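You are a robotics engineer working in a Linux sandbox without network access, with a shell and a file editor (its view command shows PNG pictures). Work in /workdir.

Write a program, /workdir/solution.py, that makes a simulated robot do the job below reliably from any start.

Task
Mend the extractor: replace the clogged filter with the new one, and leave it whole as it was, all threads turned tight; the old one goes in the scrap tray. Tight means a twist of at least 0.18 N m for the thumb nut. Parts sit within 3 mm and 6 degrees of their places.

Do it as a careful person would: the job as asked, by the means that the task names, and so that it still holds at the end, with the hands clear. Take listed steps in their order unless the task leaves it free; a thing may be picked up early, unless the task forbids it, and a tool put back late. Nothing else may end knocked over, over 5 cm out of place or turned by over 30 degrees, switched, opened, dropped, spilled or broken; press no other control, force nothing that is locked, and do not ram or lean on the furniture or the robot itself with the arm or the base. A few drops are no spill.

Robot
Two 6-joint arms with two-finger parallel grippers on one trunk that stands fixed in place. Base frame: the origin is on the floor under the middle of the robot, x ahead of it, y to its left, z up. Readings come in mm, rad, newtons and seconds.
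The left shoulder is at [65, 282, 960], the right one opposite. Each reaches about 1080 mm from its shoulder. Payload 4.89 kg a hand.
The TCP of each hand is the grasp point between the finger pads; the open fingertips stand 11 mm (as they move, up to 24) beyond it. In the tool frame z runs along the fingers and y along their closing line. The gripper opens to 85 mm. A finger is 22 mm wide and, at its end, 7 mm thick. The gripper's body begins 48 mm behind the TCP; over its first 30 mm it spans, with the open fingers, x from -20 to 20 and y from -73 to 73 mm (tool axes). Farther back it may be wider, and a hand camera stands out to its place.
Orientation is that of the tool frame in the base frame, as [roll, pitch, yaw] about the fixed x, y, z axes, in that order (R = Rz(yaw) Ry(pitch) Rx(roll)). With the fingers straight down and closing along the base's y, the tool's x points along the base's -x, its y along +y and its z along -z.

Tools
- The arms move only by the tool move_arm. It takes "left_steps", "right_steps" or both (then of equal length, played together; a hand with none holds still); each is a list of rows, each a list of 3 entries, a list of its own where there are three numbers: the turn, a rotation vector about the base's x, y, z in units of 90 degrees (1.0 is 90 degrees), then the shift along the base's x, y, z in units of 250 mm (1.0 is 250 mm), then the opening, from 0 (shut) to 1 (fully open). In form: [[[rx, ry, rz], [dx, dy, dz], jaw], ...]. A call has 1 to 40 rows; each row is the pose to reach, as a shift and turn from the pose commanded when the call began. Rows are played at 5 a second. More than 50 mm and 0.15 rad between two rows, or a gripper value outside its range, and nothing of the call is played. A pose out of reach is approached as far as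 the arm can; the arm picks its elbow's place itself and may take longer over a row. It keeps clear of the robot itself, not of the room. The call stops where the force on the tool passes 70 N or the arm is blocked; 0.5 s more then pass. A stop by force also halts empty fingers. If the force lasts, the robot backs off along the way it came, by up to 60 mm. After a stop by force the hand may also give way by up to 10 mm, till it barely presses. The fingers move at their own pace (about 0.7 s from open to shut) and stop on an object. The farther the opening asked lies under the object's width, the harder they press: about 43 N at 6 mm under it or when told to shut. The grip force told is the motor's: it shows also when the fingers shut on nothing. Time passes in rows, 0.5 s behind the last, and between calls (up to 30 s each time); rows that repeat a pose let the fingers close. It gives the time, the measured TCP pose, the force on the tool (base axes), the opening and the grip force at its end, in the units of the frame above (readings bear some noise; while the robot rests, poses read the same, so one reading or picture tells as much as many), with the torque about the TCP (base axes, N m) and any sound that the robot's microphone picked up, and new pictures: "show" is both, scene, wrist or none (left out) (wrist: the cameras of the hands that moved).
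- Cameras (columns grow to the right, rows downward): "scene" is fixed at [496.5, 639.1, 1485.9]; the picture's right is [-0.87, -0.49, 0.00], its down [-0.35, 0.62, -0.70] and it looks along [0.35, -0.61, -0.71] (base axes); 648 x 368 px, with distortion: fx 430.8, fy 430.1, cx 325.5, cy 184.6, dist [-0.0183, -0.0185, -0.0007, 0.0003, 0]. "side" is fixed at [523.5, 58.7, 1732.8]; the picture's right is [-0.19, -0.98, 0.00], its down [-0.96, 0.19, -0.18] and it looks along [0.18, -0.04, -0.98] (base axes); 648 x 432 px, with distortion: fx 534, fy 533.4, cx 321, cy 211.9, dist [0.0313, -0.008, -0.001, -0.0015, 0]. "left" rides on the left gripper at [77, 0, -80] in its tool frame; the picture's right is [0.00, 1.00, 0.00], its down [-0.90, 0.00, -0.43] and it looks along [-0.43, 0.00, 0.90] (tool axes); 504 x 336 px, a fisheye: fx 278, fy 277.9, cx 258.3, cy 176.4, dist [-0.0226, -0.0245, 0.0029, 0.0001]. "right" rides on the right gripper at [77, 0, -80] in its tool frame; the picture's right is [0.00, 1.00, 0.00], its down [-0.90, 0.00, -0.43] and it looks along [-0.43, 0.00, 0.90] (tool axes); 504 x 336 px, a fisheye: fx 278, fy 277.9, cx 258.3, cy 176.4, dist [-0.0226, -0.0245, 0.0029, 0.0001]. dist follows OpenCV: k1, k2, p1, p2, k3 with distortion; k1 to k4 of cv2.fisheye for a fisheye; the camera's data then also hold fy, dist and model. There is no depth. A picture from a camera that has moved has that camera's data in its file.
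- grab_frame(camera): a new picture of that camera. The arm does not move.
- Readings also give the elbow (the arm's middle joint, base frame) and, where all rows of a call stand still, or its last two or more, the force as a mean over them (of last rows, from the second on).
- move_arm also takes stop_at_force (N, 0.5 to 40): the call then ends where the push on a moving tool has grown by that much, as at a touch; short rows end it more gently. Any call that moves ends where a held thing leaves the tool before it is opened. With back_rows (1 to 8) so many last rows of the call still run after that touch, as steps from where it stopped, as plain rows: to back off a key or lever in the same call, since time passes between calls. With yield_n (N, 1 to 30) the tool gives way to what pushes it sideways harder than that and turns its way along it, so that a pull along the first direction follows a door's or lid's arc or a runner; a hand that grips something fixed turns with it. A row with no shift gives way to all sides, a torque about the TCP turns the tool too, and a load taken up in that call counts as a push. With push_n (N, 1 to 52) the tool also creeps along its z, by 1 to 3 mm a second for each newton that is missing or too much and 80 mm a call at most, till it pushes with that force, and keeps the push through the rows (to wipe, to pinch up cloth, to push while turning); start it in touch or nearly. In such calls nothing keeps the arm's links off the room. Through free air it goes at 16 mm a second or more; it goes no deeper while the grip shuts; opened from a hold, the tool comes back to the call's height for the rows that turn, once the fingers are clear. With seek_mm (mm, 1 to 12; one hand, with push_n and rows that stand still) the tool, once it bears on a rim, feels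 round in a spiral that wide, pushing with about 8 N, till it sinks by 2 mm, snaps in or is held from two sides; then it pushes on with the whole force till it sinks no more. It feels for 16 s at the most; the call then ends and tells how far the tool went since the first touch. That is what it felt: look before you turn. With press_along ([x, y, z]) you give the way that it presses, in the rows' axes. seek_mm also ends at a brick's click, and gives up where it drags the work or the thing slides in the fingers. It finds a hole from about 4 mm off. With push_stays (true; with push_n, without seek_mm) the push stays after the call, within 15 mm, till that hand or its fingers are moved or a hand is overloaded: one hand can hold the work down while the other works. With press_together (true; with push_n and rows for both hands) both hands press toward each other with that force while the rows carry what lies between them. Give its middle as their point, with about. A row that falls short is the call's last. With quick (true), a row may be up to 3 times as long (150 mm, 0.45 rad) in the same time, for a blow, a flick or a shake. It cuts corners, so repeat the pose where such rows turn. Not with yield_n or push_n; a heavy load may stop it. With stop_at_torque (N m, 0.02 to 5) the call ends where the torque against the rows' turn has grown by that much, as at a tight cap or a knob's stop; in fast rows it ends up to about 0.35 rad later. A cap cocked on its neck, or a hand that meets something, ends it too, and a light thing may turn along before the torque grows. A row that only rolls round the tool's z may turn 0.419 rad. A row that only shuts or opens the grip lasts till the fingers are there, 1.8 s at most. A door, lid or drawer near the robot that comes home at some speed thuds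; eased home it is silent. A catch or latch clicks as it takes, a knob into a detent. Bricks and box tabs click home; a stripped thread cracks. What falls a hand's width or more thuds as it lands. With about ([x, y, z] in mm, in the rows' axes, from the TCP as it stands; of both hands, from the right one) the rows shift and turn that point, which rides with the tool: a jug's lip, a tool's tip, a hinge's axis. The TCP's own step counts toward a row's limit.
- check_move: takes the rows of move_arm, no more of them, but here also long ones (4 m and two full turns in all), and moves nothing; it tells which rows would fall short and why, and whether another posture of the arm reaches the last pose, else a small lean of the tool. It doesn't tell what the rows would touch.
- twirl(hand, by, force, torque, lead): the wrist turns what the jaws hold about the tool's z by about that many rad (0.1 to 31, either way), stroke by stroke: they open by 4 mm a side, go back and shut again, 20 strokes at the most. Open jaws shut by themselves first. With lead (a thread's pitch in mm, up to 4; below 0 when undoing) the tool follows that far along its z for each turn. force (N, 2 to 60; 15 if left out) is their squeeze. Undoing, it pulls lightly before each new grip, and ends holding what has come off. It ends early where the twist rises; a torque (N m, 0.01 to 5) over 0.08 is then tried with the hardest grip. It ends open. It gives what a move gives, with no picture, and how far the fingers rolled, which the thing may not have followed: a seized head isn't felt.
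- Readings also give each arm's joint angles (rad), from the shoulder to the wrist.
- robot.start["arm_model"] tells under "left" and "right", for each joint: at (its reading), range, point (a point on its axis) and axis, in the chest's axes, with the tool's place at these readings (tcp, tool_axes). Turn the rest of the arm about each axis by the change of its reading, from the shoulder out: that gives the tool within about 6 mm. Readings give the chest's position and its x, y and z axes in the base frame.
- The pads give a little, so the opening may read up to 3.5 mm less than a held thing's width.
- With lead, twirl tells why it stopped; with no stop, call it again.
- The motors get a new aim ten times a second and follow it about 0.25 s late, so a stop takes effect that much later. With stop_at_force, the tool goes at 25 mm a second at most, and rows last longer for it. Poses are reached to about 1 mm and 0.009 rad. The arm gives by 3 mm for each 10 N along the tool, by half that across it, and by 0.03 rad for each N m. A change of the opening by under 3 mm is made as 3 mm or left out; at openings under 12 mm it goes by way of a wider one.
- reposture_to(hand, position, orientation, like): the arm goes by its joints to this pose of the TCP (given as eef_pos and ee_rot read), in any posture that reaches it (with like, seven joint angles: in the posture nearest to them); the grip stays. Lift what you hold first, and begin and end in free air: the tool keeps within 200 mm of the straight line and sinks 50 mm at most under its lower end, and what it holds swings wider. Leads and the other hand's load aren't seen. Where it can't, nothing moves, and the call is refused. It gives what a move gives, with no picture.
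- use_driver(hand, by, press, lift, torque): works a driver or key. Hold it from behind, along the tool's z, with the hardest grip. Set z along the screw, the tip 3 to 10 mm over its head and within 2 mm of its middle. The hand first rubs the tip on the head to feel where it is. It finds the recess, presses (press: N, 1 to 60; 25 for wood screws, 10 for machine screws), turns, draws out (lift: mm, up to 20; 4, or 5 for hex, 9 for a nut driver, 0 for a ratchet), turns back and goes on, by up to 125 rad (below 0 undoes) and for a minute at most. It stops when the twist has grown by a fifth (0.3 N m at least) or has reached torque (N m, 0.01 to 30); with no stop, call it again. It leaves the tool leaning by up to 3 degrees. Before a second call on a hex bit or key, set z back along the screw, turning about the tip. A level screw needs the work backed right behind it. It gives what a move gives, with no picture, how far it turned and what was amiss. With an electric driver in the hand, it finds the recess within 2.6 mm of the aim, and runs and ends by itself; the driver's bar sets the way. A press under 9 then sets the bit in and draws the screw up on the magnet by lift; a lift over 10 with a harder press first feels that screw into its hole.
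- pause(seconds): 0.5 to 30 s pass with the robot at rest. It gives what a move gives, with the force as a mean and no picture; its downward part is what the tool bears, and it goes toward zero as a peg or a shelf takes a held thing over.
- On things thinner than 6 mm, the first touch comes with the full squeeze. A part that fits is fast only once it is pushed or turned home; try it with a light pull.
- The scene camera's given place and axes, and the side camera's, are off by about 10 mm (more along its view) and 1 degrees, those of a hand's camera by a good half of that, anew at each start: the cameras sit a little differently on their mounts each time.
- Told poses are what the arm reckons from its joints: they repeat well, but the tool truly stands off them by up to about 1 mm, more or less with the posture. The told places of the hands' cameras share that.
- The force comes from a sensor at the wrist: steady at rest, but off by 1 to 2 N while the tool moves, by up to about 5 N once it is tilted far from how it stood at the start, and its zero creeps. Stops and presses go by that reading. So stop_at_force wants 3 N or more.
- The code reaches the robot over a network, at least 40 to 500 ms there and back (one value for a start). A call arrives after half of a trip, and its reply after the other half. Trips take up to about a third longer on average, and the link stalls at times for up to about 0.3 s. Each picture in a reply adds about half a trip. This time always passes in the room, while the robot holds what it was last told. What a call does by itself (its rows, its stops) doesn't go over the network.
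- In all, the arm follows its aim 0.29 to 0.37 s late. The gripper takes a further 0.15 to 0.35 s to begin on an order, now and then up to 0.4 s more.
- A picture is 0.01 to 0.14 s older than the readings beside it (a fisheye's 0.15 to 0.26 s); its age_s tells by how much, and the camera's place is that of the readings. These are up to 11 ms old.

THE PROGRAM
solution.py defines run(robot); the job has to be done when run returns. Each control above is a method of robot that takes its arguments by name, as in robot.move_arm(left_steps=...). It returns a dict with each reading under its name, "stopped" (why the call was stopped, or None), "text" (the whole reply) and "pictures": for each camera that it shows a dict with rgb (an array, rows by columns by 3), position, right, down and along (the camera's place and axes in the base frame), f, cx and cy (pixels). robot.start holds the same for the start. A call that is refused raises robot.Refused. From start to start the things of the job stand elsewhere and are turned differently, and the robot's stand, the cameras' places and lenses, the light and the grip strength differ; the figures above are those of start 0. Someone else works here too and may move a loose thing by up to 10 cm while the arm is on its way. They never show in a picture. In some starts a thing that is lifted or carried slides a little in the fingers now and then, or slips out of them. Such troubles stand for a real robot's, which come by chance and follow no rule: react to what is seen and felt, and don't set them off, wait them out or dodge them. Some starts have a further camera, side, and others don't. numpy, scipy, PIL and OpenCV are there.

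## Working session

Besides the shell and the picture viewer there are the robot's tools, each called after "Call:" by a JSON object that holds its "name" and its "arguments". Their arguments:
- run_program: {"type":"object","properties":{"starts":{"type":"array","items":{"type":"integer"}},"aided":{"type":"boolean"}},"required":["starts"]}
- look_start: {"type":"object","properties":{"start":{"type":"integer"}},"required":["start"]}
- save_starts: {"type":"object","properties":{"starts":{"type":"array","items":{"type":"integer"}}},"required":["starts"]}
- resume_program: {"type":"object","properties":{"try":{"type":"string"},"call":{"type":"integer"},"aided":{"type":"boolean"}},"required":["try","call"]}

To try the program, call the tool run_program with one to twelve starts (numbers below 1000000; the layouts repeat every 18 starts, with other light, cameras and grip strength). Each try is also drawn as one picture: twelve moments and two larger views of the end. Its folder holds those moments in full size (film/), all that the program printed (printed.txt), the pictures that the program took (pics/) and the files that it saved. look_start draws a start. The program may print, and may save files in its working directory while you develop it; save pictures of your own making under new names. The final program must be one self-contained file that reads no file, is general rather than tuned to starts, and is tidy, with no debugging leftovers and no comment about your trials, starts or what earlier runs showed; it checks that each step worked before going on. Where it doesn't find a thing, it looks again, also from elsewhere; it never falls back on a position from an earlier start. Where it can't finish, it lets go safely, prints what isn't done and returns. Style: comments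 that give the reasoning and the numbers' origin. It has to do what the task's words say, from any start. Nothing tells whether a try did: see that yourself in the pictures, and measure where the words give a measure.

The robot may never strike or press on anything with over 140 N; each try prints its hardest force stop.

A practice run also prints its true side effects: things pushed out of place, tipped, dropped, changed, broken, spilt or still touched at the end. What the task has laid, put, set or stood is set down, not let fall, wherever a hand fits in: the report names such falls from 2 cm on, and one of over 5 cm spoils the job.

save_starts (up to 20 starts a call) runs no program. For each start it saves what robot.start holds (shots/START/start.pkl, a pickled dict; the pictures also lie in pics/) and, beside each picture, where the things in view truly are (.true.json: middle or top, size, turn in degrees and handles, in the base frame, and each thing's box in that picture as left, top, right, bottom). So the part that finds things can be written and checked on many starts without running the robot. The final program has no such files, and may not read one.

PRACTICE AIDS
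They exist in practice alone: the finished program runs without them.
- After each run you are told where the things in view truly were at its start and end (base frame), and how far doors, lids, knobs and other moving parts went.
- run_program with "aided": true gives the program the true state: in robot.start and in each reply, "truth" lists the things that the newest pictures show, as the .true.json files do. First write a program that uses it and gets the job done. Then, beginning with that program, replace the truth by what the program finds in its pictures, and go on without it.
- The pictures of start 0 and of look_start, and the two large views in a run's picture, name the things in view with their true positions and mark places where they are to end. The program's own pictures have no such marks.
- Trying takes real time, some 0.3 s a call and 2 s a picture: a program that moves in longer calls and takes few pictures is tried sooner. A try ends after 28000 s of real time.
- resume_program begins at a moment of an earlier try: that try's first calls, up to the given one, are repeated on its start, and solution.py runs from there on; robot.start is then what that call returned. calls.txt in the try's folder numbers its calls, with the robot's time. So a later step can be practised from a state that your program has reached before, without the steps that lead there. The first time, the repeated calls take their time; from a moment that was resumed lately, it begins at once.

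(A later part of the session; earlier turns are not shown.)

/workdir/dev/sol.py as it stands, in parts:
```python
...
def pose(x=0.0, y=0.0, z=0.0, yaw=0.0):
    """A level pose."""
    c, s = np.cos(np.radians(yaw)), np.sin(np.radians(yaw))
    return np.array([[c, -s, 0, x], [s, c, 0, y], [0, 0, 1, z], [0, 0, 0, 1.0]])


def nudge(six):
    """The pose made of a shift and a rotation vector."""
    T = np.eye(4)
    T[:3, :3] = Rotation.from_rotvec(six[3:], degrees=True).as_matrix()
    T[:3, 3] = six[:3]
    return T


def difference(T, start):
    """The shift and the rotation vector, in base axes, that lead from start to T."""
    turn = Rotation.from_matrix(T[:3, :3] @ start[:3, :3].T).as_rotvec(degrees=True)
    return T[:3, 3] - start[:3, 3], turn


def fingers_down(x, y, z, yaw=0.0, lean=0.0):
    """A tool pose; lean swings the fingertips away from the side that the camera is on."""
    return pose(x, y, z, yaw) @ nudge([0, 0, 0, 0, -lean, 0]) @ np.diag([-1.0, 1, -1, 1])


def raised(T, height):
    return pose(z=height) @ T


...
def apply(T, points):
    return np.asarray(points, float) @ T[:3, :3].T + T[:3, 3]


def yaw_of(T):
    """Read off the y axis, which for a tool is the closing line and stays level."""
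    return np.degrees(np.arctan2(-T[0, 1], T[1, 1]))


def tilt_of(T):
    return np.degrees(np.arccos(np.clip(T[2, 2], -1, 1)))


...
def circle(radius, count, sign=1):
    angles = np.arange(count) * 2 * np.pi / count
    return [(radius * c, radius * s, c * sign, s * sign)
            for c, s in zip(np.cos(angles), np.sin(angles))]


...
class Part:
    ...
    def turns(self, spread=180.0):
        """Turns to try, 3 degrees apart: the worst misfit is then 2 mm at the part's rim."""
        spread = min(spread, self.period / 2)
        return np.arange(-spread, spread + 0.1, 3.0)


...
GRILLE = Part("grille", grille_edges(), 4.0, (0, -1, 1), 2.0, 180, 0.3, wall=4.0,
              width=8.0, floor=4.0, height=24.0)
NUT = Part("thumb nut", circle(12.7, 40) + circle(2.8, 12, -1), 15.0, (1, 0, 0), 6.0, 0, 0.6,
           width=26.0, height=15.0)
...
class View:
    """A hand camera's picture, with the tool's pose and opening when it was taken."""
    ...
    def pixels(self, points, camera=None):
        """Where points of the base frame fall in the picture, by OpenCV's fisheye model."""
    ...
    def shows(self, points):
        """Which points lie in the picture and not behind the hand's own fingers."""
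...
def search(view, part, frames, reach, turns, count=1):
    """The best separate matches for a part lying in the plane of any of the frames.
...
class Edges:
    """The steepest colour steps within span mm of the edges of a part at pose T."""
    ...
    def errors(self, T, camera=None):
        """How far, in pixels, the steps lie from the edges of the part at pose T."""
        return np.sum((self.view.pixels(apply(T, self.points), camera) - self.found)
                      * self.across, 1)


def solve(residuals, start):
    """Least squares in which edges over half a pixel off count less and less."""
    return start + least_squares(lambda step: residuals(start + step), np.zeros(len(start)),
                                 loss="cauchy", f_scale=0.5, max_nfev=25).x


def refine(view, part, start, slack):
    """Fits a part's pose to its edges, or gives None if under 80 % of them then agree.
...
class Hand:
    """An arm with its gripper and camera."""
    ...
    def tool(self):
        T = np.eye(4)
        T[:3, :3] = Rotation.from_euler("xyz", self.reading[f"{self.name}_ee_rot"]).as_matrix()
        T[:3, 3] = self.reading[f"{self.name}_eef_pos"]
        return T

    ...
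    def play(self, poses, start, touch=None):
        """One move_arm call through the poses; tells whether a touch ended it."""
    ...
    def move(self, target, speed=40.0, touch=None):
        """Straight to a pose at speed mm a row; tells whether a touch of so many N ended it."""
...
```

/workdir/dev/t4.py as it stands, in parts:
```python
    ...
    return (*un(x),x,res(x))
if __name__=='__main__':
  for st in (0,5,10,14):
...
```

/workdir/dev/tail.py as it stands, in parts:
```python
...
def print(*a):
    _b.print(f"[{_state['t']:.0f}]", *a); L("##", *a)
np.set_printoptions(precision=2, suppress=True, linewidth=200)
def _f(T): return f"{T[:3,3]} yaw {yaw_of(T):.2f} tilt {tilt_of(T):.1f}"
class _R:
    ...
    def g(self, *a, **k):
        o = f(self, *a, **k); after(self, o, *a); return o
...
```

View /workdir/runs/009_start0/film.png

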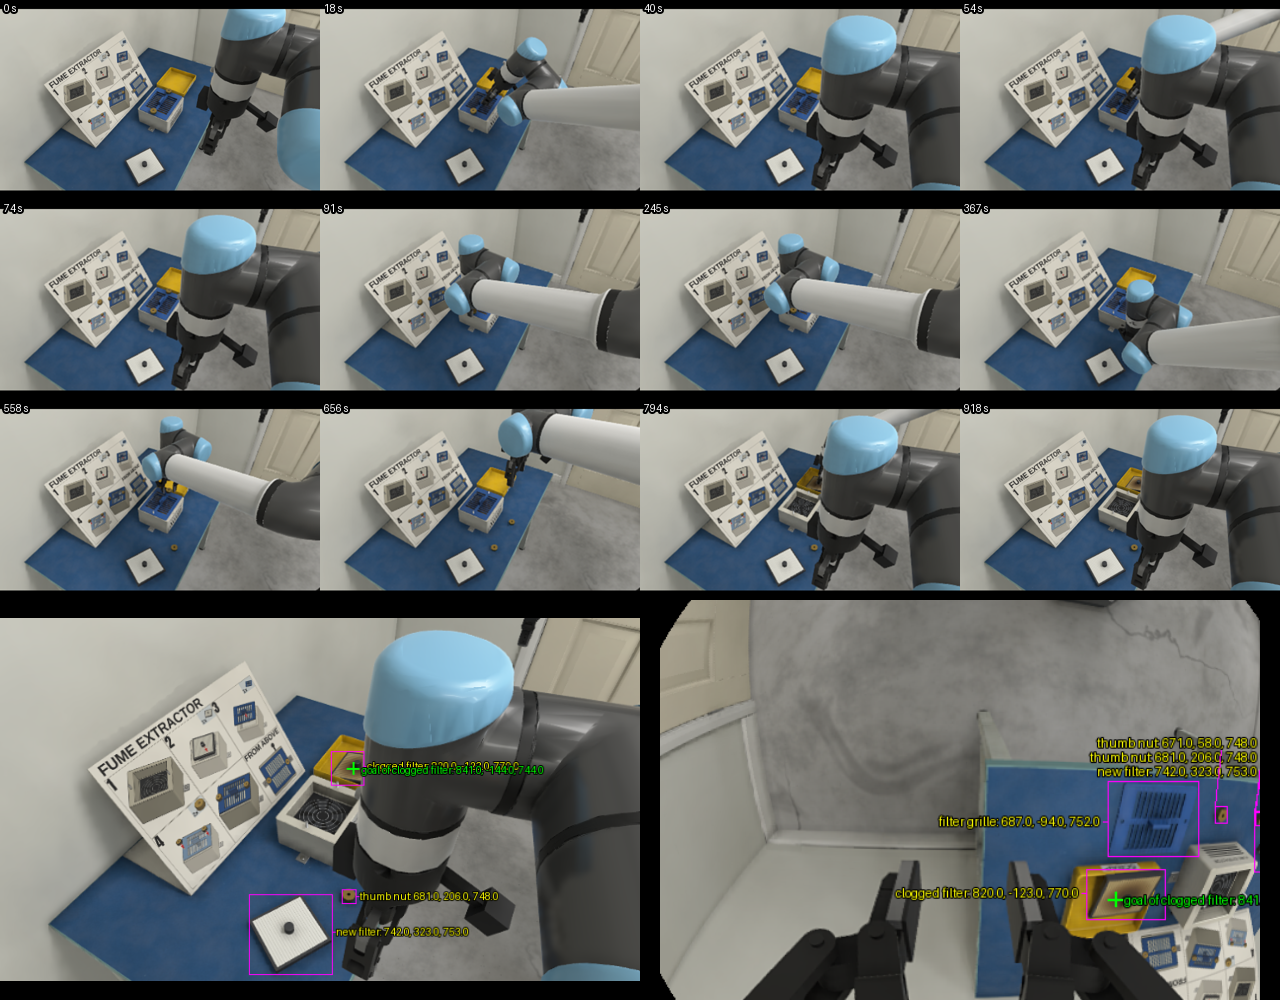

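```bash
cd /workdir && cat > dev/off.py <<'E'
"""offline helpers: rebuild Views from a run's views.pkl"""
import sys, pickle, importlib, time
sys.path.insert(0,'/workdir/dev')
import numpy as np, cv2
import sol
from sol import *
np.set_printoptions(precision=2, suppress=True, linewidth=200)
def load(run):
    return pickle.load(open(f'/workdir/runs/{run}/views.pkl','rb'))
def mk(d, mount=None):
    return View(d['pic'], d['tool'], d['mount'] if mount is None else mount, d['gap'])
def f(T): return f"{T[:3,3]} yaw {yaw_of(T):.2f} tilt {tilt_of(T):.1f}"
def draw(v, items=(), sc=2, crop=None, label=''):
    im=cv2.resize(v.lens['rgb'][...,::-1].copy(),None,fx=sc,fy=sc,interpolation=cv2.INTER_CUBIC)
    for part,T,col in items:
        P=apply(T,part.points); s=v.shows(P)
        for p,ok in zip(v.pixels(P),s):
            cv2.circle(im,tuple(int(round(c*16)) for c in (p+0.5)*sc-0.5),16,col if ok else (128,128,128),-1,cv2.LINE_AA,4)
    if crop: im=im[crop[1]*sc:crop[3]*sc,crop[0]*sc:crop[2]*sc].copy()
    cv2.putText(im,label,(5,15),0,0.5,(0,0,255),1)
    return im
def sheet(ims,cols,out='/workdir/dev/g.png'):
    ims=list(ims)
    while len(ims)%cols: ims.append(np.zeros_like(ims[0]))
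    cv2.imwrite(out,np.vstack([np.hstack(ims[r:r+cols]) for r in range(0,len(ims),cols)]))
if __name__=='__main__':
    run=sys.argv[1]; V=load(run); cols=int(sys.argv[2]); sc=int(sys.argv[3])
    sheet([draw(mk(V[int(i)]),sc=sc,label=f"{i} {V[int(i)]['by']}") for i in sys.argv[4:]],cols)
E
python3 dev/off.py 009_start0 3 1 3 10 17 23 35 42; grep -E "DET|CAL|##" runs/009_start14/log.txt | cut -c1-200 | head -30; grep -E "move_ go" runs/009_start14/log.txt | cut -c1-120 | head -18
```

```text
[    5.6] DET 0 find_extractor grille  | [855.13 136.44 817.32] yaw 90.50 tilt 0.7 ERR [-1.72  6.42 -2.68] 0.5 tilt 0
[    9.3] DET 1 calibrate grille  | [856.7  134.5  817.12] yaw 90.45 tilt 0.4 ERR [-0.27  4.41 -2.88] 0.4 tilt 0
[   14.4] DET 2 calibrate grille  | [861.71 130.58 817.  ] yaw 90.43 tilt 0.4 ERR [ 4.64  0.54 -3.  ] 0.4 tilt 0
[   20.4] DET 3 calibrate grille 
[   24.0] DET 4 calibrate grille  | [857.69 133.99 817.22] yaw 90.44 tilt 0.4 ERR [ 0.77  3.98 -2.78] 0.4 tilt 0
[   27.7] DET 5 calibrate grille  | [856.69 134.49 818.04] yaw 90.57 tilt 0.7 ERR [-0.24  4.36 -1.96] 0.6 tilt 0
[   30.9] DET 6 calibrate grille  | [856.76 134.65 817.24] yaw 90.47 tilt 0.5 ERR [-0.17  4.56 -2.76] 0.5 tilt 0
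[   36.3] DET 7 calibrate grille  | [852.36 130.27 817.66] yaw 90.53 tilt 0.4 ERR [-4.57  0.32 -2.34] 0.5 tilt 0
[   36.3] CAL left [856.99 130.23 818.19] yaw 89.95 tilt 0.0 [ 77.62  -2.37 -79.97]
[   46.1] DET 8 calibrate grille  | [860.   135.95 820.84] yaw 89.68 tilt 0.8 ERR [2.86 5.86 0.84] -0.3 tilt 0
[   51.1] DET 9 calibrate grille  | [863.08 127.9  820.61] yaw 89.71 tilt 0.8 ERR [ 6.   -1.96  0.61] -0.3 tilt 0
[   56.7] DET 10 calibrate grille 
[   60.2] DET 11 calibrate grille 
[   63.7] DET 12 calibrate grille  | [859.56 135.84 821.2 ] yaw 89.74 tilt 0.8 ERR [2.45 5.72 1.2 ] -0.3 tilt 0
[   67.0] DET 13 calibrate grille 
[   72.4] DET 14 calibrate grille  | [851.15 134.47 819.43] yaw 89.61 tilt 1.5 ERR [-5.77  4.16 -0.57] -0.4 tilt 0
[   72.4] ##   the right camera saw the grille in only 4 views; trying again
[   77.3] DET 15 calibrate grille  | [860.04 135.71 820.89] yaw 89.69 tilt 0.9 ERR [2.88 5.6  0.89] -0.3 tilt 0
[   82.3] DET 16 calibrate grille  | [862.98 127.72 820.42] yaw 89.62 tilt 0.9 ERR [ 5.88 -2.12  0.42] -0.4 tilt 0
[   88.3] DET 17 calibrate grille 
[   92.1] DET 18 calibrate grille 
[   95.4] DET 19 calibrate grille  | [859.44 135.82 821.4 ] yaw 89.66 tilt 0.9 ERR [2.3  5.69 1.4 ] -0.3 tilt 0
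[   98.5] DET 20 calibrate grille 
[  103.9] DET 21 calibrate grille  | [851.52 133.52 820.25] yaw 89.79 tilt 1.2 ERR [-5.38  3.28  0.25] -0.2 tilt 0
[  103.9] ##   the right camera saw the grille in only 4 views; trying again
[  109.0] DET 22 calibrate grille  | [860.09 135.68 820.44] yaw 89.63 tilt 0.9 ERR [2.94 5.57 0.44] -0.4 tilt 0
[  114.1] DET 23 calibrate grille  | [863.09 127.86 820.22] yaw 89.70 tilt 0.8 ERR [ 6.01 -1.98  0.22] -0.3 tilt 0
[  120.3] DET 24 calibrate grille 
[  123.8] DET 25 calibrate grille 
[  127.1] DET 26 calibrate grille  | [859.71 135.92 820.94] yaw 89.81 tilt 0.8 ERR [2.59 5.81 0.94] -0.2 tilt 0
[    5.6]    move_ go>travel>move l [719.4, 0.2, 1003.8] [-3.142, 0.0, 3.141] F [-0.5, -0.1, -0.2] Tz 0.0 gap 85.2 0.0  
[    9.3]    move_ go>travel>move l [855.8, 136.5, 917.0] [-3.142, 0.0, 3.141] F [0.0, -0.4, -0.3] Tz 0.01 gap 85.2 0.1 
[   14.4]    move_ go>travel>move l [854.8, 200.8, 887.7] [-3.138, 0.003, 1.656] F [0.2, -0.1, 0.3] Tz -0.01 gap 85.2 0.
[   20.4]    move_ go>travel>move l [815.4, 136.7, 887.8] [-3.142, 0.49, 3.142] F [0.5, 0.5, 0.6] Tz -0.06 gap 85.2 0.0 
[   24.0]    move_ go>travel>move l [855.2, 201.4, 886.8] [-3.141, -0.008, -3.136] F [-0.5, -0.3, 0.2] Tz 0.0 gap 85.2 0
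[   27.7]    move_ go>travel>move l [854.7, 71.2, 887.2] [3.136, 0.0, 3.138] F [0.0, 0.2, -0.4] Tz 0.0 gap 85.2 0.0  
[   30.9]    move_ go>travel>move l [835.6, 137.1, 897.3] [-3.136, -0.206, -3.138] F [0.0, -0.4, 0.0] Tz 0.0 gap 85.2 0.
[   36.3]    move_ go>travel>move l [854.8, 70.8, 888.2] [3.138, 0.004, -1.66] F [-0.1, -0.1, 0.0] Tz -0.01 gap 85.2 0.1
[   46.1]    move_ go>travel>move r [783.0, 79.4, 918.0] [-3.142, 0.0, -3.142] F [-0.5, 0.7, 0.3] Tz 0.0 gap 85.2 0.0  
[   51.1]    move_ go>travel>move r [761.8, 121.6, 888.4] [-3.138, 0.002, 1.661] F [0.1, 0.0, -0.4] Tz 0.0 gap 85.2 0.0 
[   56.7]    move_ go>travel>move r [816.8, 130.2, 888.5] [3.136, 0.487, -3.141] F [0.0, 1.0, -1.1] Tz -0.08 gap 85.2 0.
[   60.2]    move_ go>travel>move r [762.7, 121.8, 887.7] [-3.138, 0.0, 3.141] F [-0.2, 0.0, -0.6] Tz 0.0 gap 85.2 0.0  
[   63.7]    move_ go>travel>move r [818.2, 41.8, 888.9] [-3.138, -0.002, 3.141] F [0.1, 0.5, -0.4] Tz 0.0 gap 85.2 0.0 
[   67.0]    move_ go>travel>move r [742.7, 63.8, 897.6] [3.137, -0.208, -3.142] F [0.2, 0.0, 0.7] Tz 0.01 gap 85.2 0.0 
[   72.4]    move_ go>travel>move r [819.2, 42.0, 888.3] [3.141, -0.003, -1.656] F [0.0, 0.5, 0.2] Tz 0.0 gap 85.2 0.1  
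[   77.3]    move_ go>travel>move r [782.9, 79.0, 918.4] [-3.138, 0.004, 3.14] F [-0.3, 0.3, -0.4] Tz 0.0 gap 85.2 0.0  
[   82.3]    move_ go>travel>move r [761.7, 121.9, 887.8] [-3.14, 0.0, 1.654] F [0.6, -0.1, -0.3] Tz -0.01 gap 85.2 0.0 
[   88.3]    move_ go>travel>move r [817.7, 130.1, 888.7] [3.141, 0.487, -3.137] F [1.1, 0.7, -0.8] Tz -0.06 gap 85.2 0.
```

View /workdir/dev/g.png

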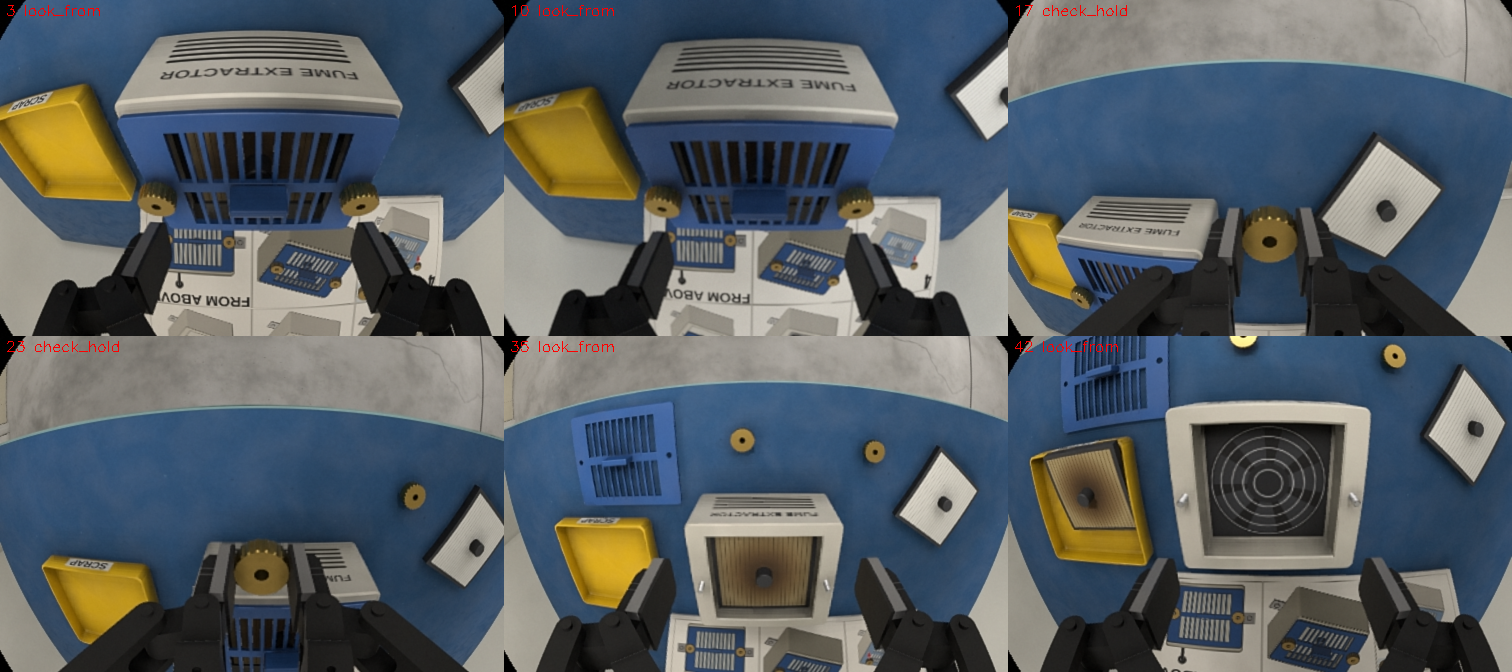

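```bash
cd /workdir && cat > dev/t9.py <<'E'
from off import *
ims=[]
for run,i in (('009_start0',17),('009_start0',23),('009_start10',17),('009_start10',23)):
    V=load(run)
    i=[k for k,d in enumerate(V) if d['by']=='check_hold' and d['part']=='thumb nut'][0 if i==17 else 1]
    d=V[i]; v=mk(d); T=v.tool@d['hold']
    print(f(T), [ (t['centre'],t['tilt']) for t in d['truth'] if t['name']=='thumb nut'])
    NUT.least=0.1
    S=search(v,NUT,[raised(T,h) for h in (-6,-3,0,3)],12,[0])
    print([f(s) for s in S])
    r=refine(v,NUT,S[0],(5,5,5,3,3,3)); print(r if r is None else f(r))
    e=Edges(v,NUT,S[0],1.5); print(len(e.found),e.sought,np.round(e.errors(S[0]),1))
    im=draw(v,[(NUT,T,(0,0,255)),(NUT,S[0],(0,255,0))],sc=4)
    for p in e.found: cv2.circle(im,tuple(int(c) for c in (p+.5)*4),2,(255,255,0),-1)
    ims.append(im[700:1150,800:1300])
sheet(ims,4)
E
cd dev && python3 t9.py
```

```text
[681.08 205.89 861.7 ] yaw 0.21 tilt 0.3 [([681.0, 206.0, 870.0], 1), ([807.0, 14.0, 831.0], 0)]
['[680.08 205.89 864.7 ] yaw 0.21 tilt 0.3']
None
36 36 [ 0.1  0.1  0.   0.4  0.1  0.4 -0.   1.9 -0.4  1.8 -0.6  1.6 -0.6  1.6 -0.7  2.1 -0.5  2.3  0.9  0.5  0.2  0.3  0.2  0.   1.5  1.5  1.5  0.9  0.4  0.2  0.2  0.3  0.4  1.   1.2  1.3]
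[671.98  58.92 861.8 ] yaw 0.09 tilt 0.1 [([681.0, 206.0, 748.0], 0), ([671.0, 59.0, 869.0], 0)]
['[670.98  58.92 864.8 ] yaw 0.09 tilt 0.1']
None
25 37 [ 0.  -0.2 -0.9 -2.2 -0.1 -0.3 -0.5 -0.9 -0.8 -0.7 -2.1  0.4 -2.2 -0.9 -0.2 -1.6 -1.5 -0.7  0.8  2.4  2.7  1.6  0.4 -1.  -1.6]
[724.86  -4.01 862.  ] yaw -0.20 tilt 0.2 [([724.0, -4.0, 870.0], 0), ([857.0, -136.0, 831.0], 0)]
['[722.86  -3.   865.  ] yaw -0.20 tilt 0.2']
None
33 35 [ 1.8  1.7 -0.7 -1.7 -2.3  3.   2.6 -0.5  1.6 -1.6  0.9 -1.6  0.6 -2.1  0.6  0.2 -2.2  0.1  0.9  1.1  1.5  0.3 -0.6 -1.1 -1.4 -1.  -0.1  1.   2.   2.9  3.6  2.2  1.1]
[725.58 -95.21 862.6 ] yaw 0.26 tilt 0.1 [([724.0, -5.0, 748.0], 0), ([724.0, -95.0, 871.0], 0)]
['[723.58 -94.22 865.6 ] yaw 0.26 tilt 0.1']
None
32 35 [-0.5 -0.8 -1.9  1.7  0.9 -0.4  2.4 -0.3  2.1 -0.6  1.8 -0.9  1.2 -1.9  0.9  0.7  0.7 -1.5 -1.7 -0.8  0.8  0.  -0.6 -1.2 -0.9 -0.2  0.7  1.4  2.1  3.3  2.5  1.9]
```

View /workdir/dev/g.png

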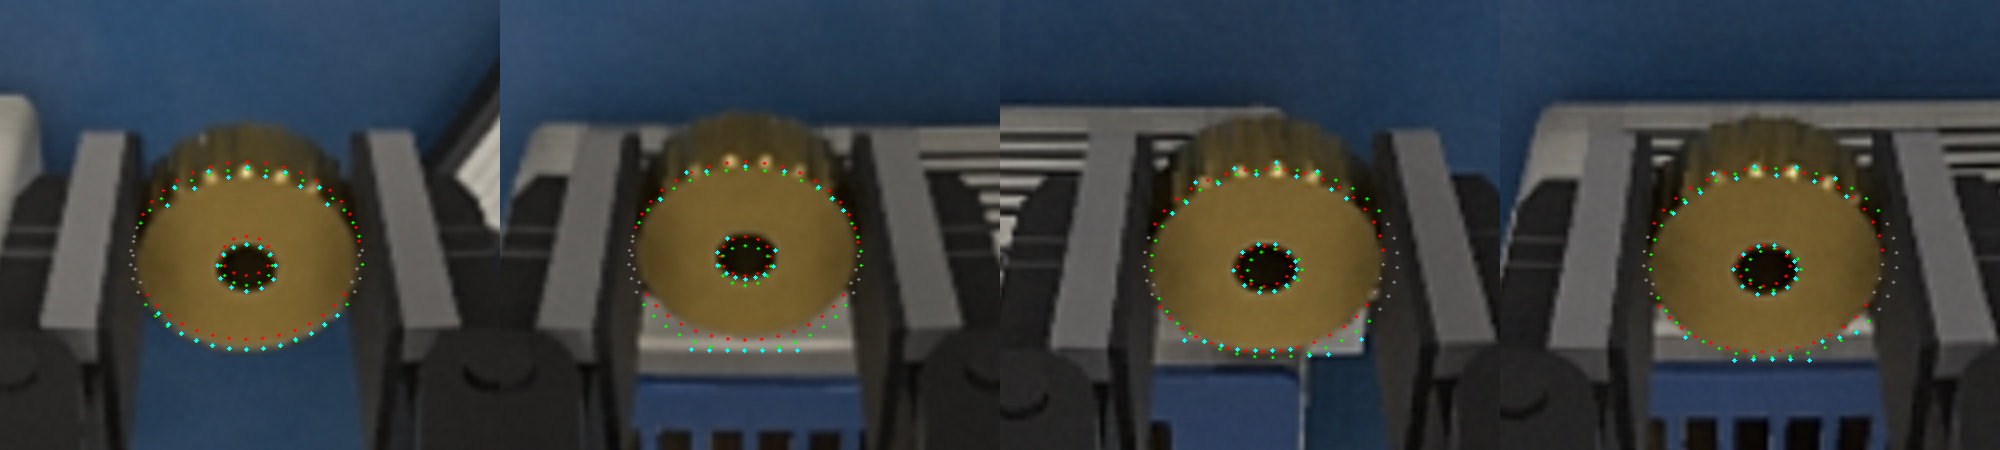

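```bash
cd /workdir && ls -la --time-style=full-iso runs/009_start*/ | grep -E "runs|log.txt|film.png|solution|views"; nproc; free -g | head -2; grep -E "DET|CAL|##|FEEL|NUTH|PARK|HOLD" runs/009_start10/log.txt | cut -c1-170 | head -70; grep -c . runs/009_start0/calls.txt; ls runs/009_start0/pics | wc -l
```

```text
runs/009_start0/:
-rw-r--r--  1 agent agent  1351408 1970-01-01 00:00:00.000000000 +0000 film.png
-rw-r--r--  1 agent agent    27833 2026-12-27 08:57:45.527569630 +0000 log.txt
-rw-r--r--  1 agent agent    50544 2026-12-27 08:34:49.556063267 +0000 solution.py
-rw-r--r--  1 agent agent 27024488 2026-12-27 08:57:45.551569631 +0000 views.pkl
runs/009_start10/:
-rw-r--r--  1 agent agent  1420882 1970-01-01 00:00:00.000000000 +0000 film.png
-rw-r--r--  1 agent agent    29351 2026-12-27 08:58:38.279571448 +0000 log.txt
-rw-r--r--  1 agent agent    50544 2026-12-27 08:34:51.925965217 +0000 solution.py
-rw-r--r--  1 agent agent 29063242 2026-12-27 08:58:38.315571449 +0000 views.pkl
runs/009_start14/:
-rw-r--r--  1 agent agent  1324202 1970-01-01 00:00:00.000000000 +0000 film.png
-rw-r--r--  1 agent agent    10018 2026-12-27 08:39:39.780781510 +0000 log.txt
-rw-r--r--  1 agent agent    50544 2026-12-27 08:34:51.687402974 +0000 solution.py
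-rw-r--r--  1 agent agent 21923425 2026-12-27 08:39:39.799532211 +0000 views.pkl
2
               total        used        free      shared  buff/cache   available
Mem:               3           0           3           0           0           3
[   11.0] DET 2 find_extractor grille  | [852.76 -66.78 817.86] yaw 90.46 tilt 0.4 ERR [-4.16  3.25 -2.14] 0.5 tilt 0
[   13.9] DET 3 calibrate grille  | [854.35 -67.27 818.39] yaw 90.36 tilt 0.2 ERR [-2.69  2.74 -1.61] 0.4 tilt 0
[   18.2] DET 4 calibrate grille  | [860.35 -67.14 817.99] yaw 90.42 tilt 0.1 ERR [ 3.35  2.84 -2.01] 0.4 tilt 0
[   23.1] DET 5 calibrate grille 
[   25.9] DET 6 calibrate grille  | [855.4  -67.42 818.13] yaw 90.41 tilt 0.2 ERR [-1.6   2.63 -1.87] 0.4 tilt 0
[   28.8] DET 7 calibrate grille  | [854.44 -66.17 818.63] yaw 90.40 tilt 0.1 ERR [-2.53  3.83 -1.37] 0.4 tilt 0
[   31.2] DET 8 calibrate grille  | [854.2  -67.05 818.2 ] yaw 90.36 tilt 0.1 ERR [-2.77  2.94 -1.8 ] 0.4 tilt 0
[   35.9] DET 9 calibrate grille  | [853.64 -72.74 818.05] yaw 90.38 tilt 0.2 ERR [-3.37 -2.7  -1.95] 0.4 tilt 0
[   35.9] CAL right [857.29 -70.29 822.7 ] yaw 90.15 tilt 0.0 [ 74.77  -2.62 -83.74]
[   44.9] DET 10 calibrate grille  | [859.64 -65.15 814.71] yaw 90.26 tilt 0.5 ERR [ 2.63  4.95 -5.29] 0.3 tilt 0
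[   48.8] DET 11 calibrate grille  | [862.81 -72.21 815.26] yaw 90.26 tilt 0.3 ERR [ 5.87 -2.2  -4.74] 0.3 tilt 0
[   53.7] DET 12 calibrate grille 
[   56.2] DET 13 calibrate grille  | [860.16 -65.28 815.58] yaw 90.06 tilt 0.4 ERR [ 3.18  4.81 -4.42] 0.1 tilt 0
[   58.8] DET 14 calibrate grille  | [859.57 -64.97 815.46] yaw 90.17 tilt 0.3 ERR [ 2.58  5.1  -4.54] 0.2 tilt 0
[   61.1] DET 15 calibrate grille  | [859.08 -64.92 814.24] yaw 90.19 tilt 0.5 ERR [ 2.04  5.18 -5.76] 0.2 tilt 0
[   65.5] DET 16 calibrate grille  | [852.13 -66.79 815.57] yaw 90.14 tilt 0.5 ERR [-4.97  3.21 -4.43] 0.1 tilt 0
[   65.5] CAL left [857.06 -70.16 821.98] yaw 90.02 tilt 0.0 [ 80.09  -5.73 -86.62]
[   65.5] ## done: find the extractor
[   73.5] PARK 17 [725.04  -4.21 741.98] yaw 90.02 tilt 0.0
[   75.5] NUTH 18 0.4980897256047001
[   91.1] FEEL right [857.29 -70.29 820.04] yaw 90.15 tilt 0.0
[  364.1] DET 19 check_hold thumb nut 
[  364.1] DET 19 check_hold thumb nut 
[  364.1] ##   the thumb nut isn't to be seen in the fingers; trying again
[  387.2] PARK 20 [722.32 -82.65 740.04] yaw 90.15 tilt 0.0
[  389.3] NUTH 21 None
[  391.5] DET 22 sightings thumb nut  | [ 858.34 -136.11  823.83] yaw 90.15 tilt 2.6 ERR [ 1.   -0.15  0.32] 0.0 tilt 0
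[  391.5] DET 22 sightings thumb nut  | [724.52  -6.2  736.74] yaw 90.14 tilt 1.0 ERR [ 0.56 -1.07 -3.76] 0.0 tilt 0 | [ 857.84 -135.6   824.68] yaw 90.14 tilt 2.3 ERR [0
[  391.5] ## done: take off the first thumb nut
[  394.8] PARK 23 [725.35 -94.64 740.04] yaw 90.15 tilt 0.0
[  396.8] NUTH 24 -0.05663530633978553
[  404.5] FEEL right [857.29 -70.29 820.07] yaw 90.15 tilt 0.0
[  657.6] DET 25 check_hold thumb nut 
[  657.6] DET 25 check_hold thumb nut 
[  657.6] ##   the thumb nut isn't to be seen in the fingers; trying again
[  680.8] PARK 26 [ 753.16 -397.57  740.07] yaw 90.15 tilt 0.0
[  682.9] NUTH 27 None
[  684.9] DET 28 sightings thumb nut 
[  684.9] DET 28 sightings thumb nut  | [723.64  -4.36 736.88] yaw 90.16 tilt 1.5 ERR [-0.17  0.63 -3.62] 0.0 tilt 0 | [723.73  -4.54 737.2 ] yaw 90.15 tilt 1.4 ERR [-0.0
[  684.9] ## done: take off the second thumb nut
[  688.1] PARK 29 [ 737.75 -244.61  740.07] yaw 90.15 tilt 0.0
[  689.9] DET 30 sightings grille  | [857.4  -70.62 819.15] yaw 90.15 tilt 0.5 ERR [ 0.3  -0.59 -0.85] 0.2 tilt 0
[  694.6] DET 31 confirm grille  | [857.14 -70.06 819.97] yaw 90.10 tilt 0.2 ERR [ 0.11 -0.03 -0.03] 0.1 tilt 0
[  696.0] DET 32 confirm grille  | [857.29 -69.88 820.15] yaw 90.16 tilt 0.3 ERR [0.26 0.18 0.15] 0.2 tilt 0
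[  697.6] DET 33 confirm grille  | [856.98 -69.93 820.06] yaw 90.20 tilt 0.1 ERR [-0.05  0.08  0.06] 0.2 tilt 0
[  711.8] DET 34 check_hold grille  | [ 736.64 -244.78  858.02] yaw 90.21 tilt 0.1 ERR [-0.34  0.23  0.02] 0.2 tilt 0
[  711.8] HOLD [-0.06  0.21 29.58] yaw -0.11 tilt 179.8
[  724.7] DET 35 lies_at grille  | [ 738.52 -245.44  738.92] yaw 90.16 tilt 0.3 ERR [ 0.48 -0.39 -1.08] 0.2 tilt 0
[  724.7] ## done: take off the grille
[  727.2] DET 36 sightings scrap tray 
[  727.2] DET 36 sightings scrap tray 
[  746.0] DET 37 sightings scrap tray  | [ 872.32 -273.79  760.12] yaw 90.50 tilt 0.6 ERR [-19.78  21.09  20.12] 0.5 tilt 0
[  771.5] DET 38 sightings clogged filter  | [857.91 -70.76 790.  ] yaw 90.16 tilt 1.0 ERR [ 0.68 -0.81  0.5 ] 0.2 tilt 0
[  775.1] DET 39 confirm clogged filter  | [857.73 -70.41 789.57] yaw 90.15 tilt 0.7 ERR [ 0.59 -0.5   0.07] 0.2 tilt 0
[  776.4] DET 40 confirm clogged filter  | [857.94 -70.52 789.51] yaw 90.12 tilt 0.4 ERR [ 0.86 -0.47  0.01] 0.1 tilt 0
[  794.3] DET 41 check_hold clogged filter  | [ 872.58 -274.15  850.78] yaw 90.64 tilt 0.3 ERR [ 0.54 -0.11 -0.72] 0.6 tilt 0
[  794.3] HOLD [-0.19 -0.02 37.32] yaw -90.03 tilt 179.9
[  799.0] DET 42 check_hold clogged filter  | [ 868.89 -273.54  758.22] yaw 89.83 tilt 10.6 ERR [ 0.37 -0.52 -0.51] -0.2 tilt 11
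[  799.0] HOLD [ 2.64 -0.06 37.98] yaw -89.62 tilt 169.5
[  802.9] ##   the clogged filter doesn't go down into its place; trying again
[  821.3] DET 43 sightings scrap tray  | [ 890.63 -295.13  739.51] yaw 90.56 tilt 1.1 ERR [-1.64 -0.16 -0.49] 0.6 tilt 0
[  824.7] DET 44 sightings clogged filter 
[  824.7] DET 44 sightings clogged filter  | [ 853.89 -222.3   839.57] yaw 90.70 tilt 0.6 ERR [-17.2   50.58  83.07] 0.7 tilt 13
[  832.6] DET 45 confirm clogged filter 
[  832.6] ##   the clogged filter is no longer where it was seen; trying again
[  834.9] DET 46 sightings scrap tray  | [ 891.33 -295.42  738.94] yaw 90.56 tilt 0.7 ERR [-0.85 -0.42 -1.06] 0.6 tilt 0
[  838.2] DET 47 sightings clogged filter 
[  838.2] DET 47 sightings clogged filter  | [ 853.9  -222.37  839.27] yaw 90.67 tilt 0.6 ERR [-17.17  50.5   82.77] 0.7 tilt 13
[  847.8] DET 48 confirm clogged filter 
[  847.8] ##   the clogged filter is no longer where it was seen; trying again
205
114
```

```bash
cd /workdir && head -c 1200 runs/009_start0/calls.txt; cat > dev/exp_servo.py <<'E'

import pickle
def run(robot):
    out=[]
    for name,P in (('left',fingers_down(807,80,900)),('right',fingers_down(840,-70,900,60))):
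        h=Hand(robot,name); o=Hand(robot,'right' if name=='left' else 'left')
        h.reading=robot.pause(seconds=0.5); o.reading=h.reading
        o.move(o.rest); h.move(P)
        C=[h.tool]   # commanded, up to a constant
        def go(tag,poses,touch=None):
            h.play(poses,C[0],touch); C[0]=poses[-1]
            s,t=difference(h.tool,C[0]); s2,t2=difference(h.tool,P)
            out.append((name,tag,s,t,s2,t2))
        aside=P@nudge([1.5,1.5,-3,.8,.8,1.5])
        for i in range(8): go('jump',[aside,aside,P,P])
        for i in range(8): go('vert',[raised(P,z) for z in (5,10,10,8.5,7,5.5,4,2.5,1,0,0)])
        for i in range(6): go('fast',[raised(P,z) for z in (15,30,30,15,0,0)])
        for i in range(6):
            go('up',[raised(P,z) for z in (5,10,10)])
            go('touchdown',[raised(P,z) for z in (8.5,7,5.5,4,2.5,1,0,0)],5.0)
        for i in range(6): go('dither',[P@nudge(np.array([1,1,1,.4,.4,.6])*a) for a in (3,3,-2.4,-2.4,1.8,1.8,-1.2,-1.2,.8,.8,-.4,-.4,0,0)])
        for i in range(6): go('still',[P,P,P])
        for ax in (0,1):
            for k in (1,2,3,4,5,4,3,2,1,0):
                T=pose(*(np.eye(3)[ax]*0.4*k))@P; go('step%d'%ax,[T,T])
        for i in range(8):
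            s,t=difference(P,h.tool); T=C[0].copy(); T[:3,3]+=0.6*s
            go('fb',[T,T])
    pickle.dump(out,open('servo.pkl','wb'))
E
cat dev/sol.py dev/exp_servo.py > solution.py
```

```text
1 2.1 s move_arm
2 5.0 s move_arm
3 5.3 s grab_frame
4 8.0 s move_arm
5 8.3 s grab_frame
6 12.8 s move_arm
7 13.0 s grab_frame
8 18.5 s move_arm
9 18.7 s grab_frame
10 22.0 s move_arm
11 22.2 s grab_frame
12 25.3 s move_arm
13 25.6 s grab_frame
14 28.2 s move_arm
15 28.4 s grab_frame
16 33.2 s move_arm
17 33.5 s grab_frame
18 36.3 s move_arm
19 40.0 s move_arm
20 43.9 s move_arm
21 44.2 s grab_frame
22 48.6 s move_arm
23 48.8 s grab_frame
24 53.9 s move_arm
25 54.1 s grab_frame
26 57.0 s move_arm
27 57.3 s grab_frame
28 60.0 s move_arm
29 60.2 s grab_frame
30 63.2 s move_arm
31 63.5 s grab_frame
32 68.2 s move_arm
33 68.5 s grab_frame
34 73.5 s move_arm
35 76.5 s move_arm
36 76.8 s grab_frame
37 79.2 s move_arm
38 79.4 s grab_frame
39 83.4 s move_arm
40 85.1 s move_arm
41 87.0 s move_arm
42 89.7 s move_arm
43 91.0 s move_arm
44 92.4 s move_arm
45 94.2 s move_arm
46 95.9 s move_arm
47 168.2 s twirl
48 169.6 s move_arm
49 171.3 s move_arm
50 173.0 s move_arm
51 174.8 s move_arm
52 176.5 s move_arm
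53 178.2 s move_arm
54 245.3 s twirl
55 246.7 s move_arm
56 248.4 s move_arm
57 315.6 s twirl
58 317.0 s move_arm
59 318.7 s move_arm
60 320.5 s move_arm
61 322.2 s move_arm
62 323.9 s move
```

Call:
{"name": "run_program", "arguments": {"starts": [0,10], "aided": true}}

```text
start 0: the program ran to its end; ended at 306 s after 154 calls; force stops 0; side effects: none; picture: runs/010_start0/film.png
truly, at the start (base frame, mm): new filter middle [742.0, 323.0, 753.0], turned -120.0 degrees; filter grille middle [807.0, 80.0, 832.0], turned -90.0 degrees; thumb nut middle [807.0, 146.0, 831.0], turned -90.0 degrees; thumb nut middle [807.0, 15.0, 831.0], turned -90.0 degrees; clogged filter middle [807.0, 80.0, 803.0], turned -90.0 degrees; scrap tray top [842.0, -145.0, 744.0], turned -90.0 degrees; scrap tray middle [842.0, -145.0, 754.0], turned -90.0 degrees
truly, at the end (base frame, mm): new filter middle [742.0, 323.0, 753.0], turned -120.0 degrees; filter grille middle [807.0, 80.0, 832.0], turned -90.0 degrees; thumb nut middle [807.0, 146.0, 831.0], turned -90.0 degrees; thumb nut middle [807.0, 15.0, 831.0], turned -90.0 degrees; clogged filter middle [807.0, 80.0, 803.0], turned -90.0 degrees; scrap tray top [842.0, -145.0, 744.0], turned -90.0 degrees; scrap tray middle [842.0, -145.0, 754.0], turned -90.0 degrees; extractor leaflet middle [1040.0, 139.0, 873.0], turned -91.0 degrees

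start 10: the program ran to its end; ended at 263 s after 154 calls; force stops 0; side effects: none; picture: runs/010_start10/film.png
truly, at the start (base frame, mm): new filter middle [799.0, 148.0, 753.0], turned 129.0 degrees; filter grille middle [857.0, -70.0, 832.0], turned -90.0 degrees; thumb nut middle [857.0, -4.0, 831.0], turned -90.0 degrees; thumb nut middle [857.0, -135.0, 831.0], turned -90.0 degrees; clogged filter middle [857.0, -70.0, 803.0], turned -90.0 degrees; scrap tray top [892.0, -295.0, 744.0], turned -90.0 degrees; scrap tray middle [892.0, -295.0, 754.0], turned -90.0 degrees
truly, at the end (base frame, mm): new filter middle [799.0, 148.0, 753.0], turned 129.0 degrees; filter grille middle [857.0, -70.0, 832.0], turned -90.0 degrees; thumb nut middle [857.0, -4.0, 831.0], turned -90.0 degrees; thumb nut middle [857.0, -135.0, 831.0], turned -90.0 degrees; clogged filter middle [857.0, -70.0, 803.0], turned -90.0 degrees; scrap tray top [892.0, -295.0, 744.0], turned -90.0 degrees; extractor leaflet middle [1092.0, -135.0, 873.0], turned -89.0 degrees; scrap tray middle [892.0, -295.0, 754.0], turned -90.0 degrees
```

```bash
cd /workdir; python3 - <<'E'
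import pickle,numpy as np,itertools
np.set_printoptions(precision=2,suppress=True,linewidth=200)
for s in (0,10):
    o=pickle.load(open(f'runs/010_start{s}/servo.pkl','rb'))
    for name in ('left','right'):
        print('---',s,name)
        for tag in ('jump','vert','fast','up','touchdown','dither','still'):
            a=np.array([np.r_[r[2],r[3]] for r in o if r[0]==name and r[1]==tag])
            print(f'{tag:10}','mean',a.mean(0),'sd',a.std(0))
        if s==0:
          for tag in ('step0','step1','fb'):
            a=np.array([np.r_[r[4],r[5]] for r in o if r[0]==name and r[1]==tag])
            print(tag,a[:,0],a[:,1])
E
```

```text
--- 0 left
jump       mean [-0.09  0.01  0.23  0.12 -0.14  0.05] sd [0.24 0.11 0.16 0.08 0.05 0.06]
vert       mean [-0.32 -0.16  0.19  0.09 -0.23 -0.02] sd [0.08 0.12 0.36 0.   0.   0.  ]
fast       mean [-0.42 -0.22  0.3   0.09 -0.23 -0.02] sd [0.07 0.07 0.14 0.   0.   0.  ]
up         mean [-0.2  -0.08  0.23  0.09 -0.23 -0.  ] sd [0.12 0.26 0.27 0.   0.   0.04]
touchdown  mean [-0.3  -0.22  0.27  0.09 -0.23 -0.02] sd [0.21 0.09 0.21 0.   0.   0.  ]
dither     mean [-0.15  0.13  0.43  0.17 -0.12  0.09] sd [0.33 0.15 0.27 0.13 0.08 0.07]
still      mean [ 0.2   0.1   0.6   0.09 -0.   -0.03] sd [0. 0. 0. 0. 0. 0.]
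step0 [0.2 0.2 1.  1.  1.5 1.5 1.5 0.9 0.  0. ] [ 0.1  0.1  0.7  0.7 -0.1 -0.1 -0.1  0.7  0.   0. ]
step1 [ 0.  -0.3 -0.4 -0.4  0.   0.  -0.5 -0.5 -0.5  0.2] [ 0.   1.   0.9  0.9  2.2  2.2  0.9  0.9  0.9 -0.1]
fb [-0.2 -0.2  0.   0.   0.   0.   0.2  0.2] [ 0.1  0.1  0.   0.   0.   0.  -0.1 -0.1]
--- 0 right
jump       mean [-0.12 -0.09  0.44  0.06  0.33 -0.03] sd [0.15 0.18 0.23 0.02 0.04 0.04]
vert       mean [ 0.29 -0.07  0.6   0.06  0.33 -0.09] sd [0.16 0.07 0.18 0.   0.   0.  ]
fast       mean [-0.12  0.23  0.38  0.06  0.33 -0.09] sd [0.12 0.2  0.16 0.   0.   0.  ]
up         mean [-0.18 -0.02  0.7   0.06  0.33 -0.09] sd [0.22 0.13 0.19 0.   0.   0.  ]
touchdown  mean [-0.02 -0.07  0.52  0.06  0.33 -0.09] sd [0.25 0.18 0.23 0.   0.   0.  ]
dither     mean [-0.18 -0.2   0.52  0.07  0.44  0.08] sd [0.35 0.19 0.34 0.04 0.06 0.06]
still      mean [-0.2  -0.3   0.9   0.15  0.48  0.08] sd [0. 0. 0. 0. 0. 0.]
step0 [-0.2  0.9  0.8  1.6  1.6  1.6  1.6  0.8  0.7  0.7] [-0.3 -0.3 -0.2  0.2  0.1  0.1  0.1 -0.5 -0.4 -0.4]
step1 [ 0.2  0.3  0.3 -0.1 -0.1 -0.1 -0.1  0.4  0.4  0.4] [0.5 0.4 0.4 1.4 1.4 1.4 1.4 0.4 0.5 0.5]
fb [ 0.   0.   0.  -0.4 -0.4 -0.4 -0.4  0.9] [-0.4 -0.4 -0.5  0.1  0.   0.   0.  -0.2]
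--- 10 left
jump       mean [ 0.29  0.22  0.8  -0.14 -0.11 -0.05] sd [0.14 0.32 0.15 0.07 0.07 0.09]
vert       mean [ 0.2  -0.04  0.74 -0.09 -0.17 -0.09] sd [0.15 0.15 0.3  0.   0.   0.  ]
fast       mean [ 0.1  -0.1   0.55 -0.09 -0.11 -0.09] sd [0.16 0.26 0.15 0.   0.   0.  ]
up         mean [ 0.17  0.13  0.43 -0.09 -0.11 -0.09] sd [0.19 0.42 0.21 0.   0.   0.  ]
touchdown  mean [ 0.18 -0.05  0.47 -0.09 -0.11 -0.09] sd [0.18 0.34 0.19 0.   0.   0.  ]
dither     mean [ 0.55 -0.12  0.77  0.07 -0.09 -0.  ] sd [0.26 0.29 0.09 0.03 0.19 0.05]
still      mean [ 0.8  -0.3   0.8  -0.03 -0.4   0.09] sd [0. 0. 0. 0. 0. 0.]
--- 10 right
jump       mean [ 0.06 -0.35  0.2   0.02 -0.23 -0.08] sd [0.12 0.17 0.21 0.09 0.07 0.11]
vert       mean [-0.13 -0.47  0.28  0.2  -0.22 -0.03] sd [0.11 0.13 0.16 0.   0.   0.  ]
fast       mean [ 0.12 -0.2  -0.02  0.2  -0.22 -0.03] sd [0.12 0.08 0.26 0.   0.   0.  ]
up         mean [-0.27 -0.37  0.18  0.2  -0.22 -0.03] sd [0.14 0.21 0.21 0.   0.   0.  ]
touchdown  mean [-0.02 -0.37  0.32  0.2  -0.22 -0.03] sd [0.11 0.2  0.29 0.   0.   0.  ]
dither     mean [ 0.15 -0.07  0.3   0.21 -0.13  0.05] sd [0.26 0.24 0.23 0.2  0.14 0.04]
still      mean [ 0.1  -0.07  0.3   0.39 -0.12  0.14] sd [0.   0.05 0.   0.   0.   0.  ]
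```

```bash
cd /workdir/dev && cat > t10.py <<'E'
from off import *
ims=[]
V=load('009_start14')
R=pose(857,130,820,90)
for i in (3,10,11,13):
    d=V[i]; v=mk(d)
    GRILLE.least=0.05
    S=search(v,GRILLE,[raised(R,h) for h in range(-21,22,3)],25,GRILLE.turns(3))
    print(i,[f(s) for s in S])
    start=S[0]; slack=(5,5,5,3,3,3)
    scale, x, T = np.append(slack, 0.3), np.zeros(7), start
    for span in (3.0, 1.5, 1.0):
        edges = Edges(v, GRILLE, T, span)
        def residuals(x):
            *six, glow = x * scale
            return np.append(edges.errors(start @ nudge(six)) + glow, 0.3 * x)
        x = solve(residuals, x)
        T = start @ nudge((x * scale)[:6])
        print(f(T),np.sum(np.abs(edges.errors(T)) < 1),len(edges.found),edges.sought)
    im=draw(v,[(GRILLE,T,(0,0,255))],sc=3)
    for p,e in zip(edges.found,edges.errors(T)): cv2.circle(im,tuple(int(c) for c in (p+.5)*3),2,(0,255,0) if abs(e)<1 else (0,255,255),-1)
    ims.append(im[250:900,250:1250])
sheet(ims,2)
E
python3 t10.py
```

```text
3 ['[858. 134. 817.] yaw 90.00 tilt 0.0']
[858.59 134.19 817.9 ] yaw 90.54 tilt 0.4 309 324 402
[858.6  134.2  817.92] yaw 90.54 tilt 0.4 306 315 403
[858.6  134.2  817.92] yaw 90.54 tilt 0.4 306 315 403
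10 ['[858. 136. 820.] yaw 90.00 tilt 0.0']
[859.08 136.35 820.54] yaw 90.02 tilt 0.8 246 266 399
[859.09 136.37 820.71] yaw 90.03 tilt 0.8 305 312 399
[859.08 136.37 820.73] yaw 90.03 tilt 0.8 304 313 398
11 ['[858. 136. 820.] yaw 90.00 tilt 0.0']
[859.35 135.67 820.76] yaw 89.63 tilt 1.0 233 255 312
[859.32 135.64 820.81] yaw 89.63 tilt 0.9 237 244 312
[859.3  135.64 820.82] yaw 89.64 tilt 0.9 237 243 312
13 ['[859. 136. 820.] yaw 90.00 tilt 0.0']
[859.63 135.82 821.25] yaw 90.02 tilt 0.9 85 86 164.5
[859.74 135.8  821.43] yaw 90.00 tilt 0.7 85 85 164.5
[859.92 135.79 821.53] yaw 89.96 tilt 0.8 85 85 164.5
```

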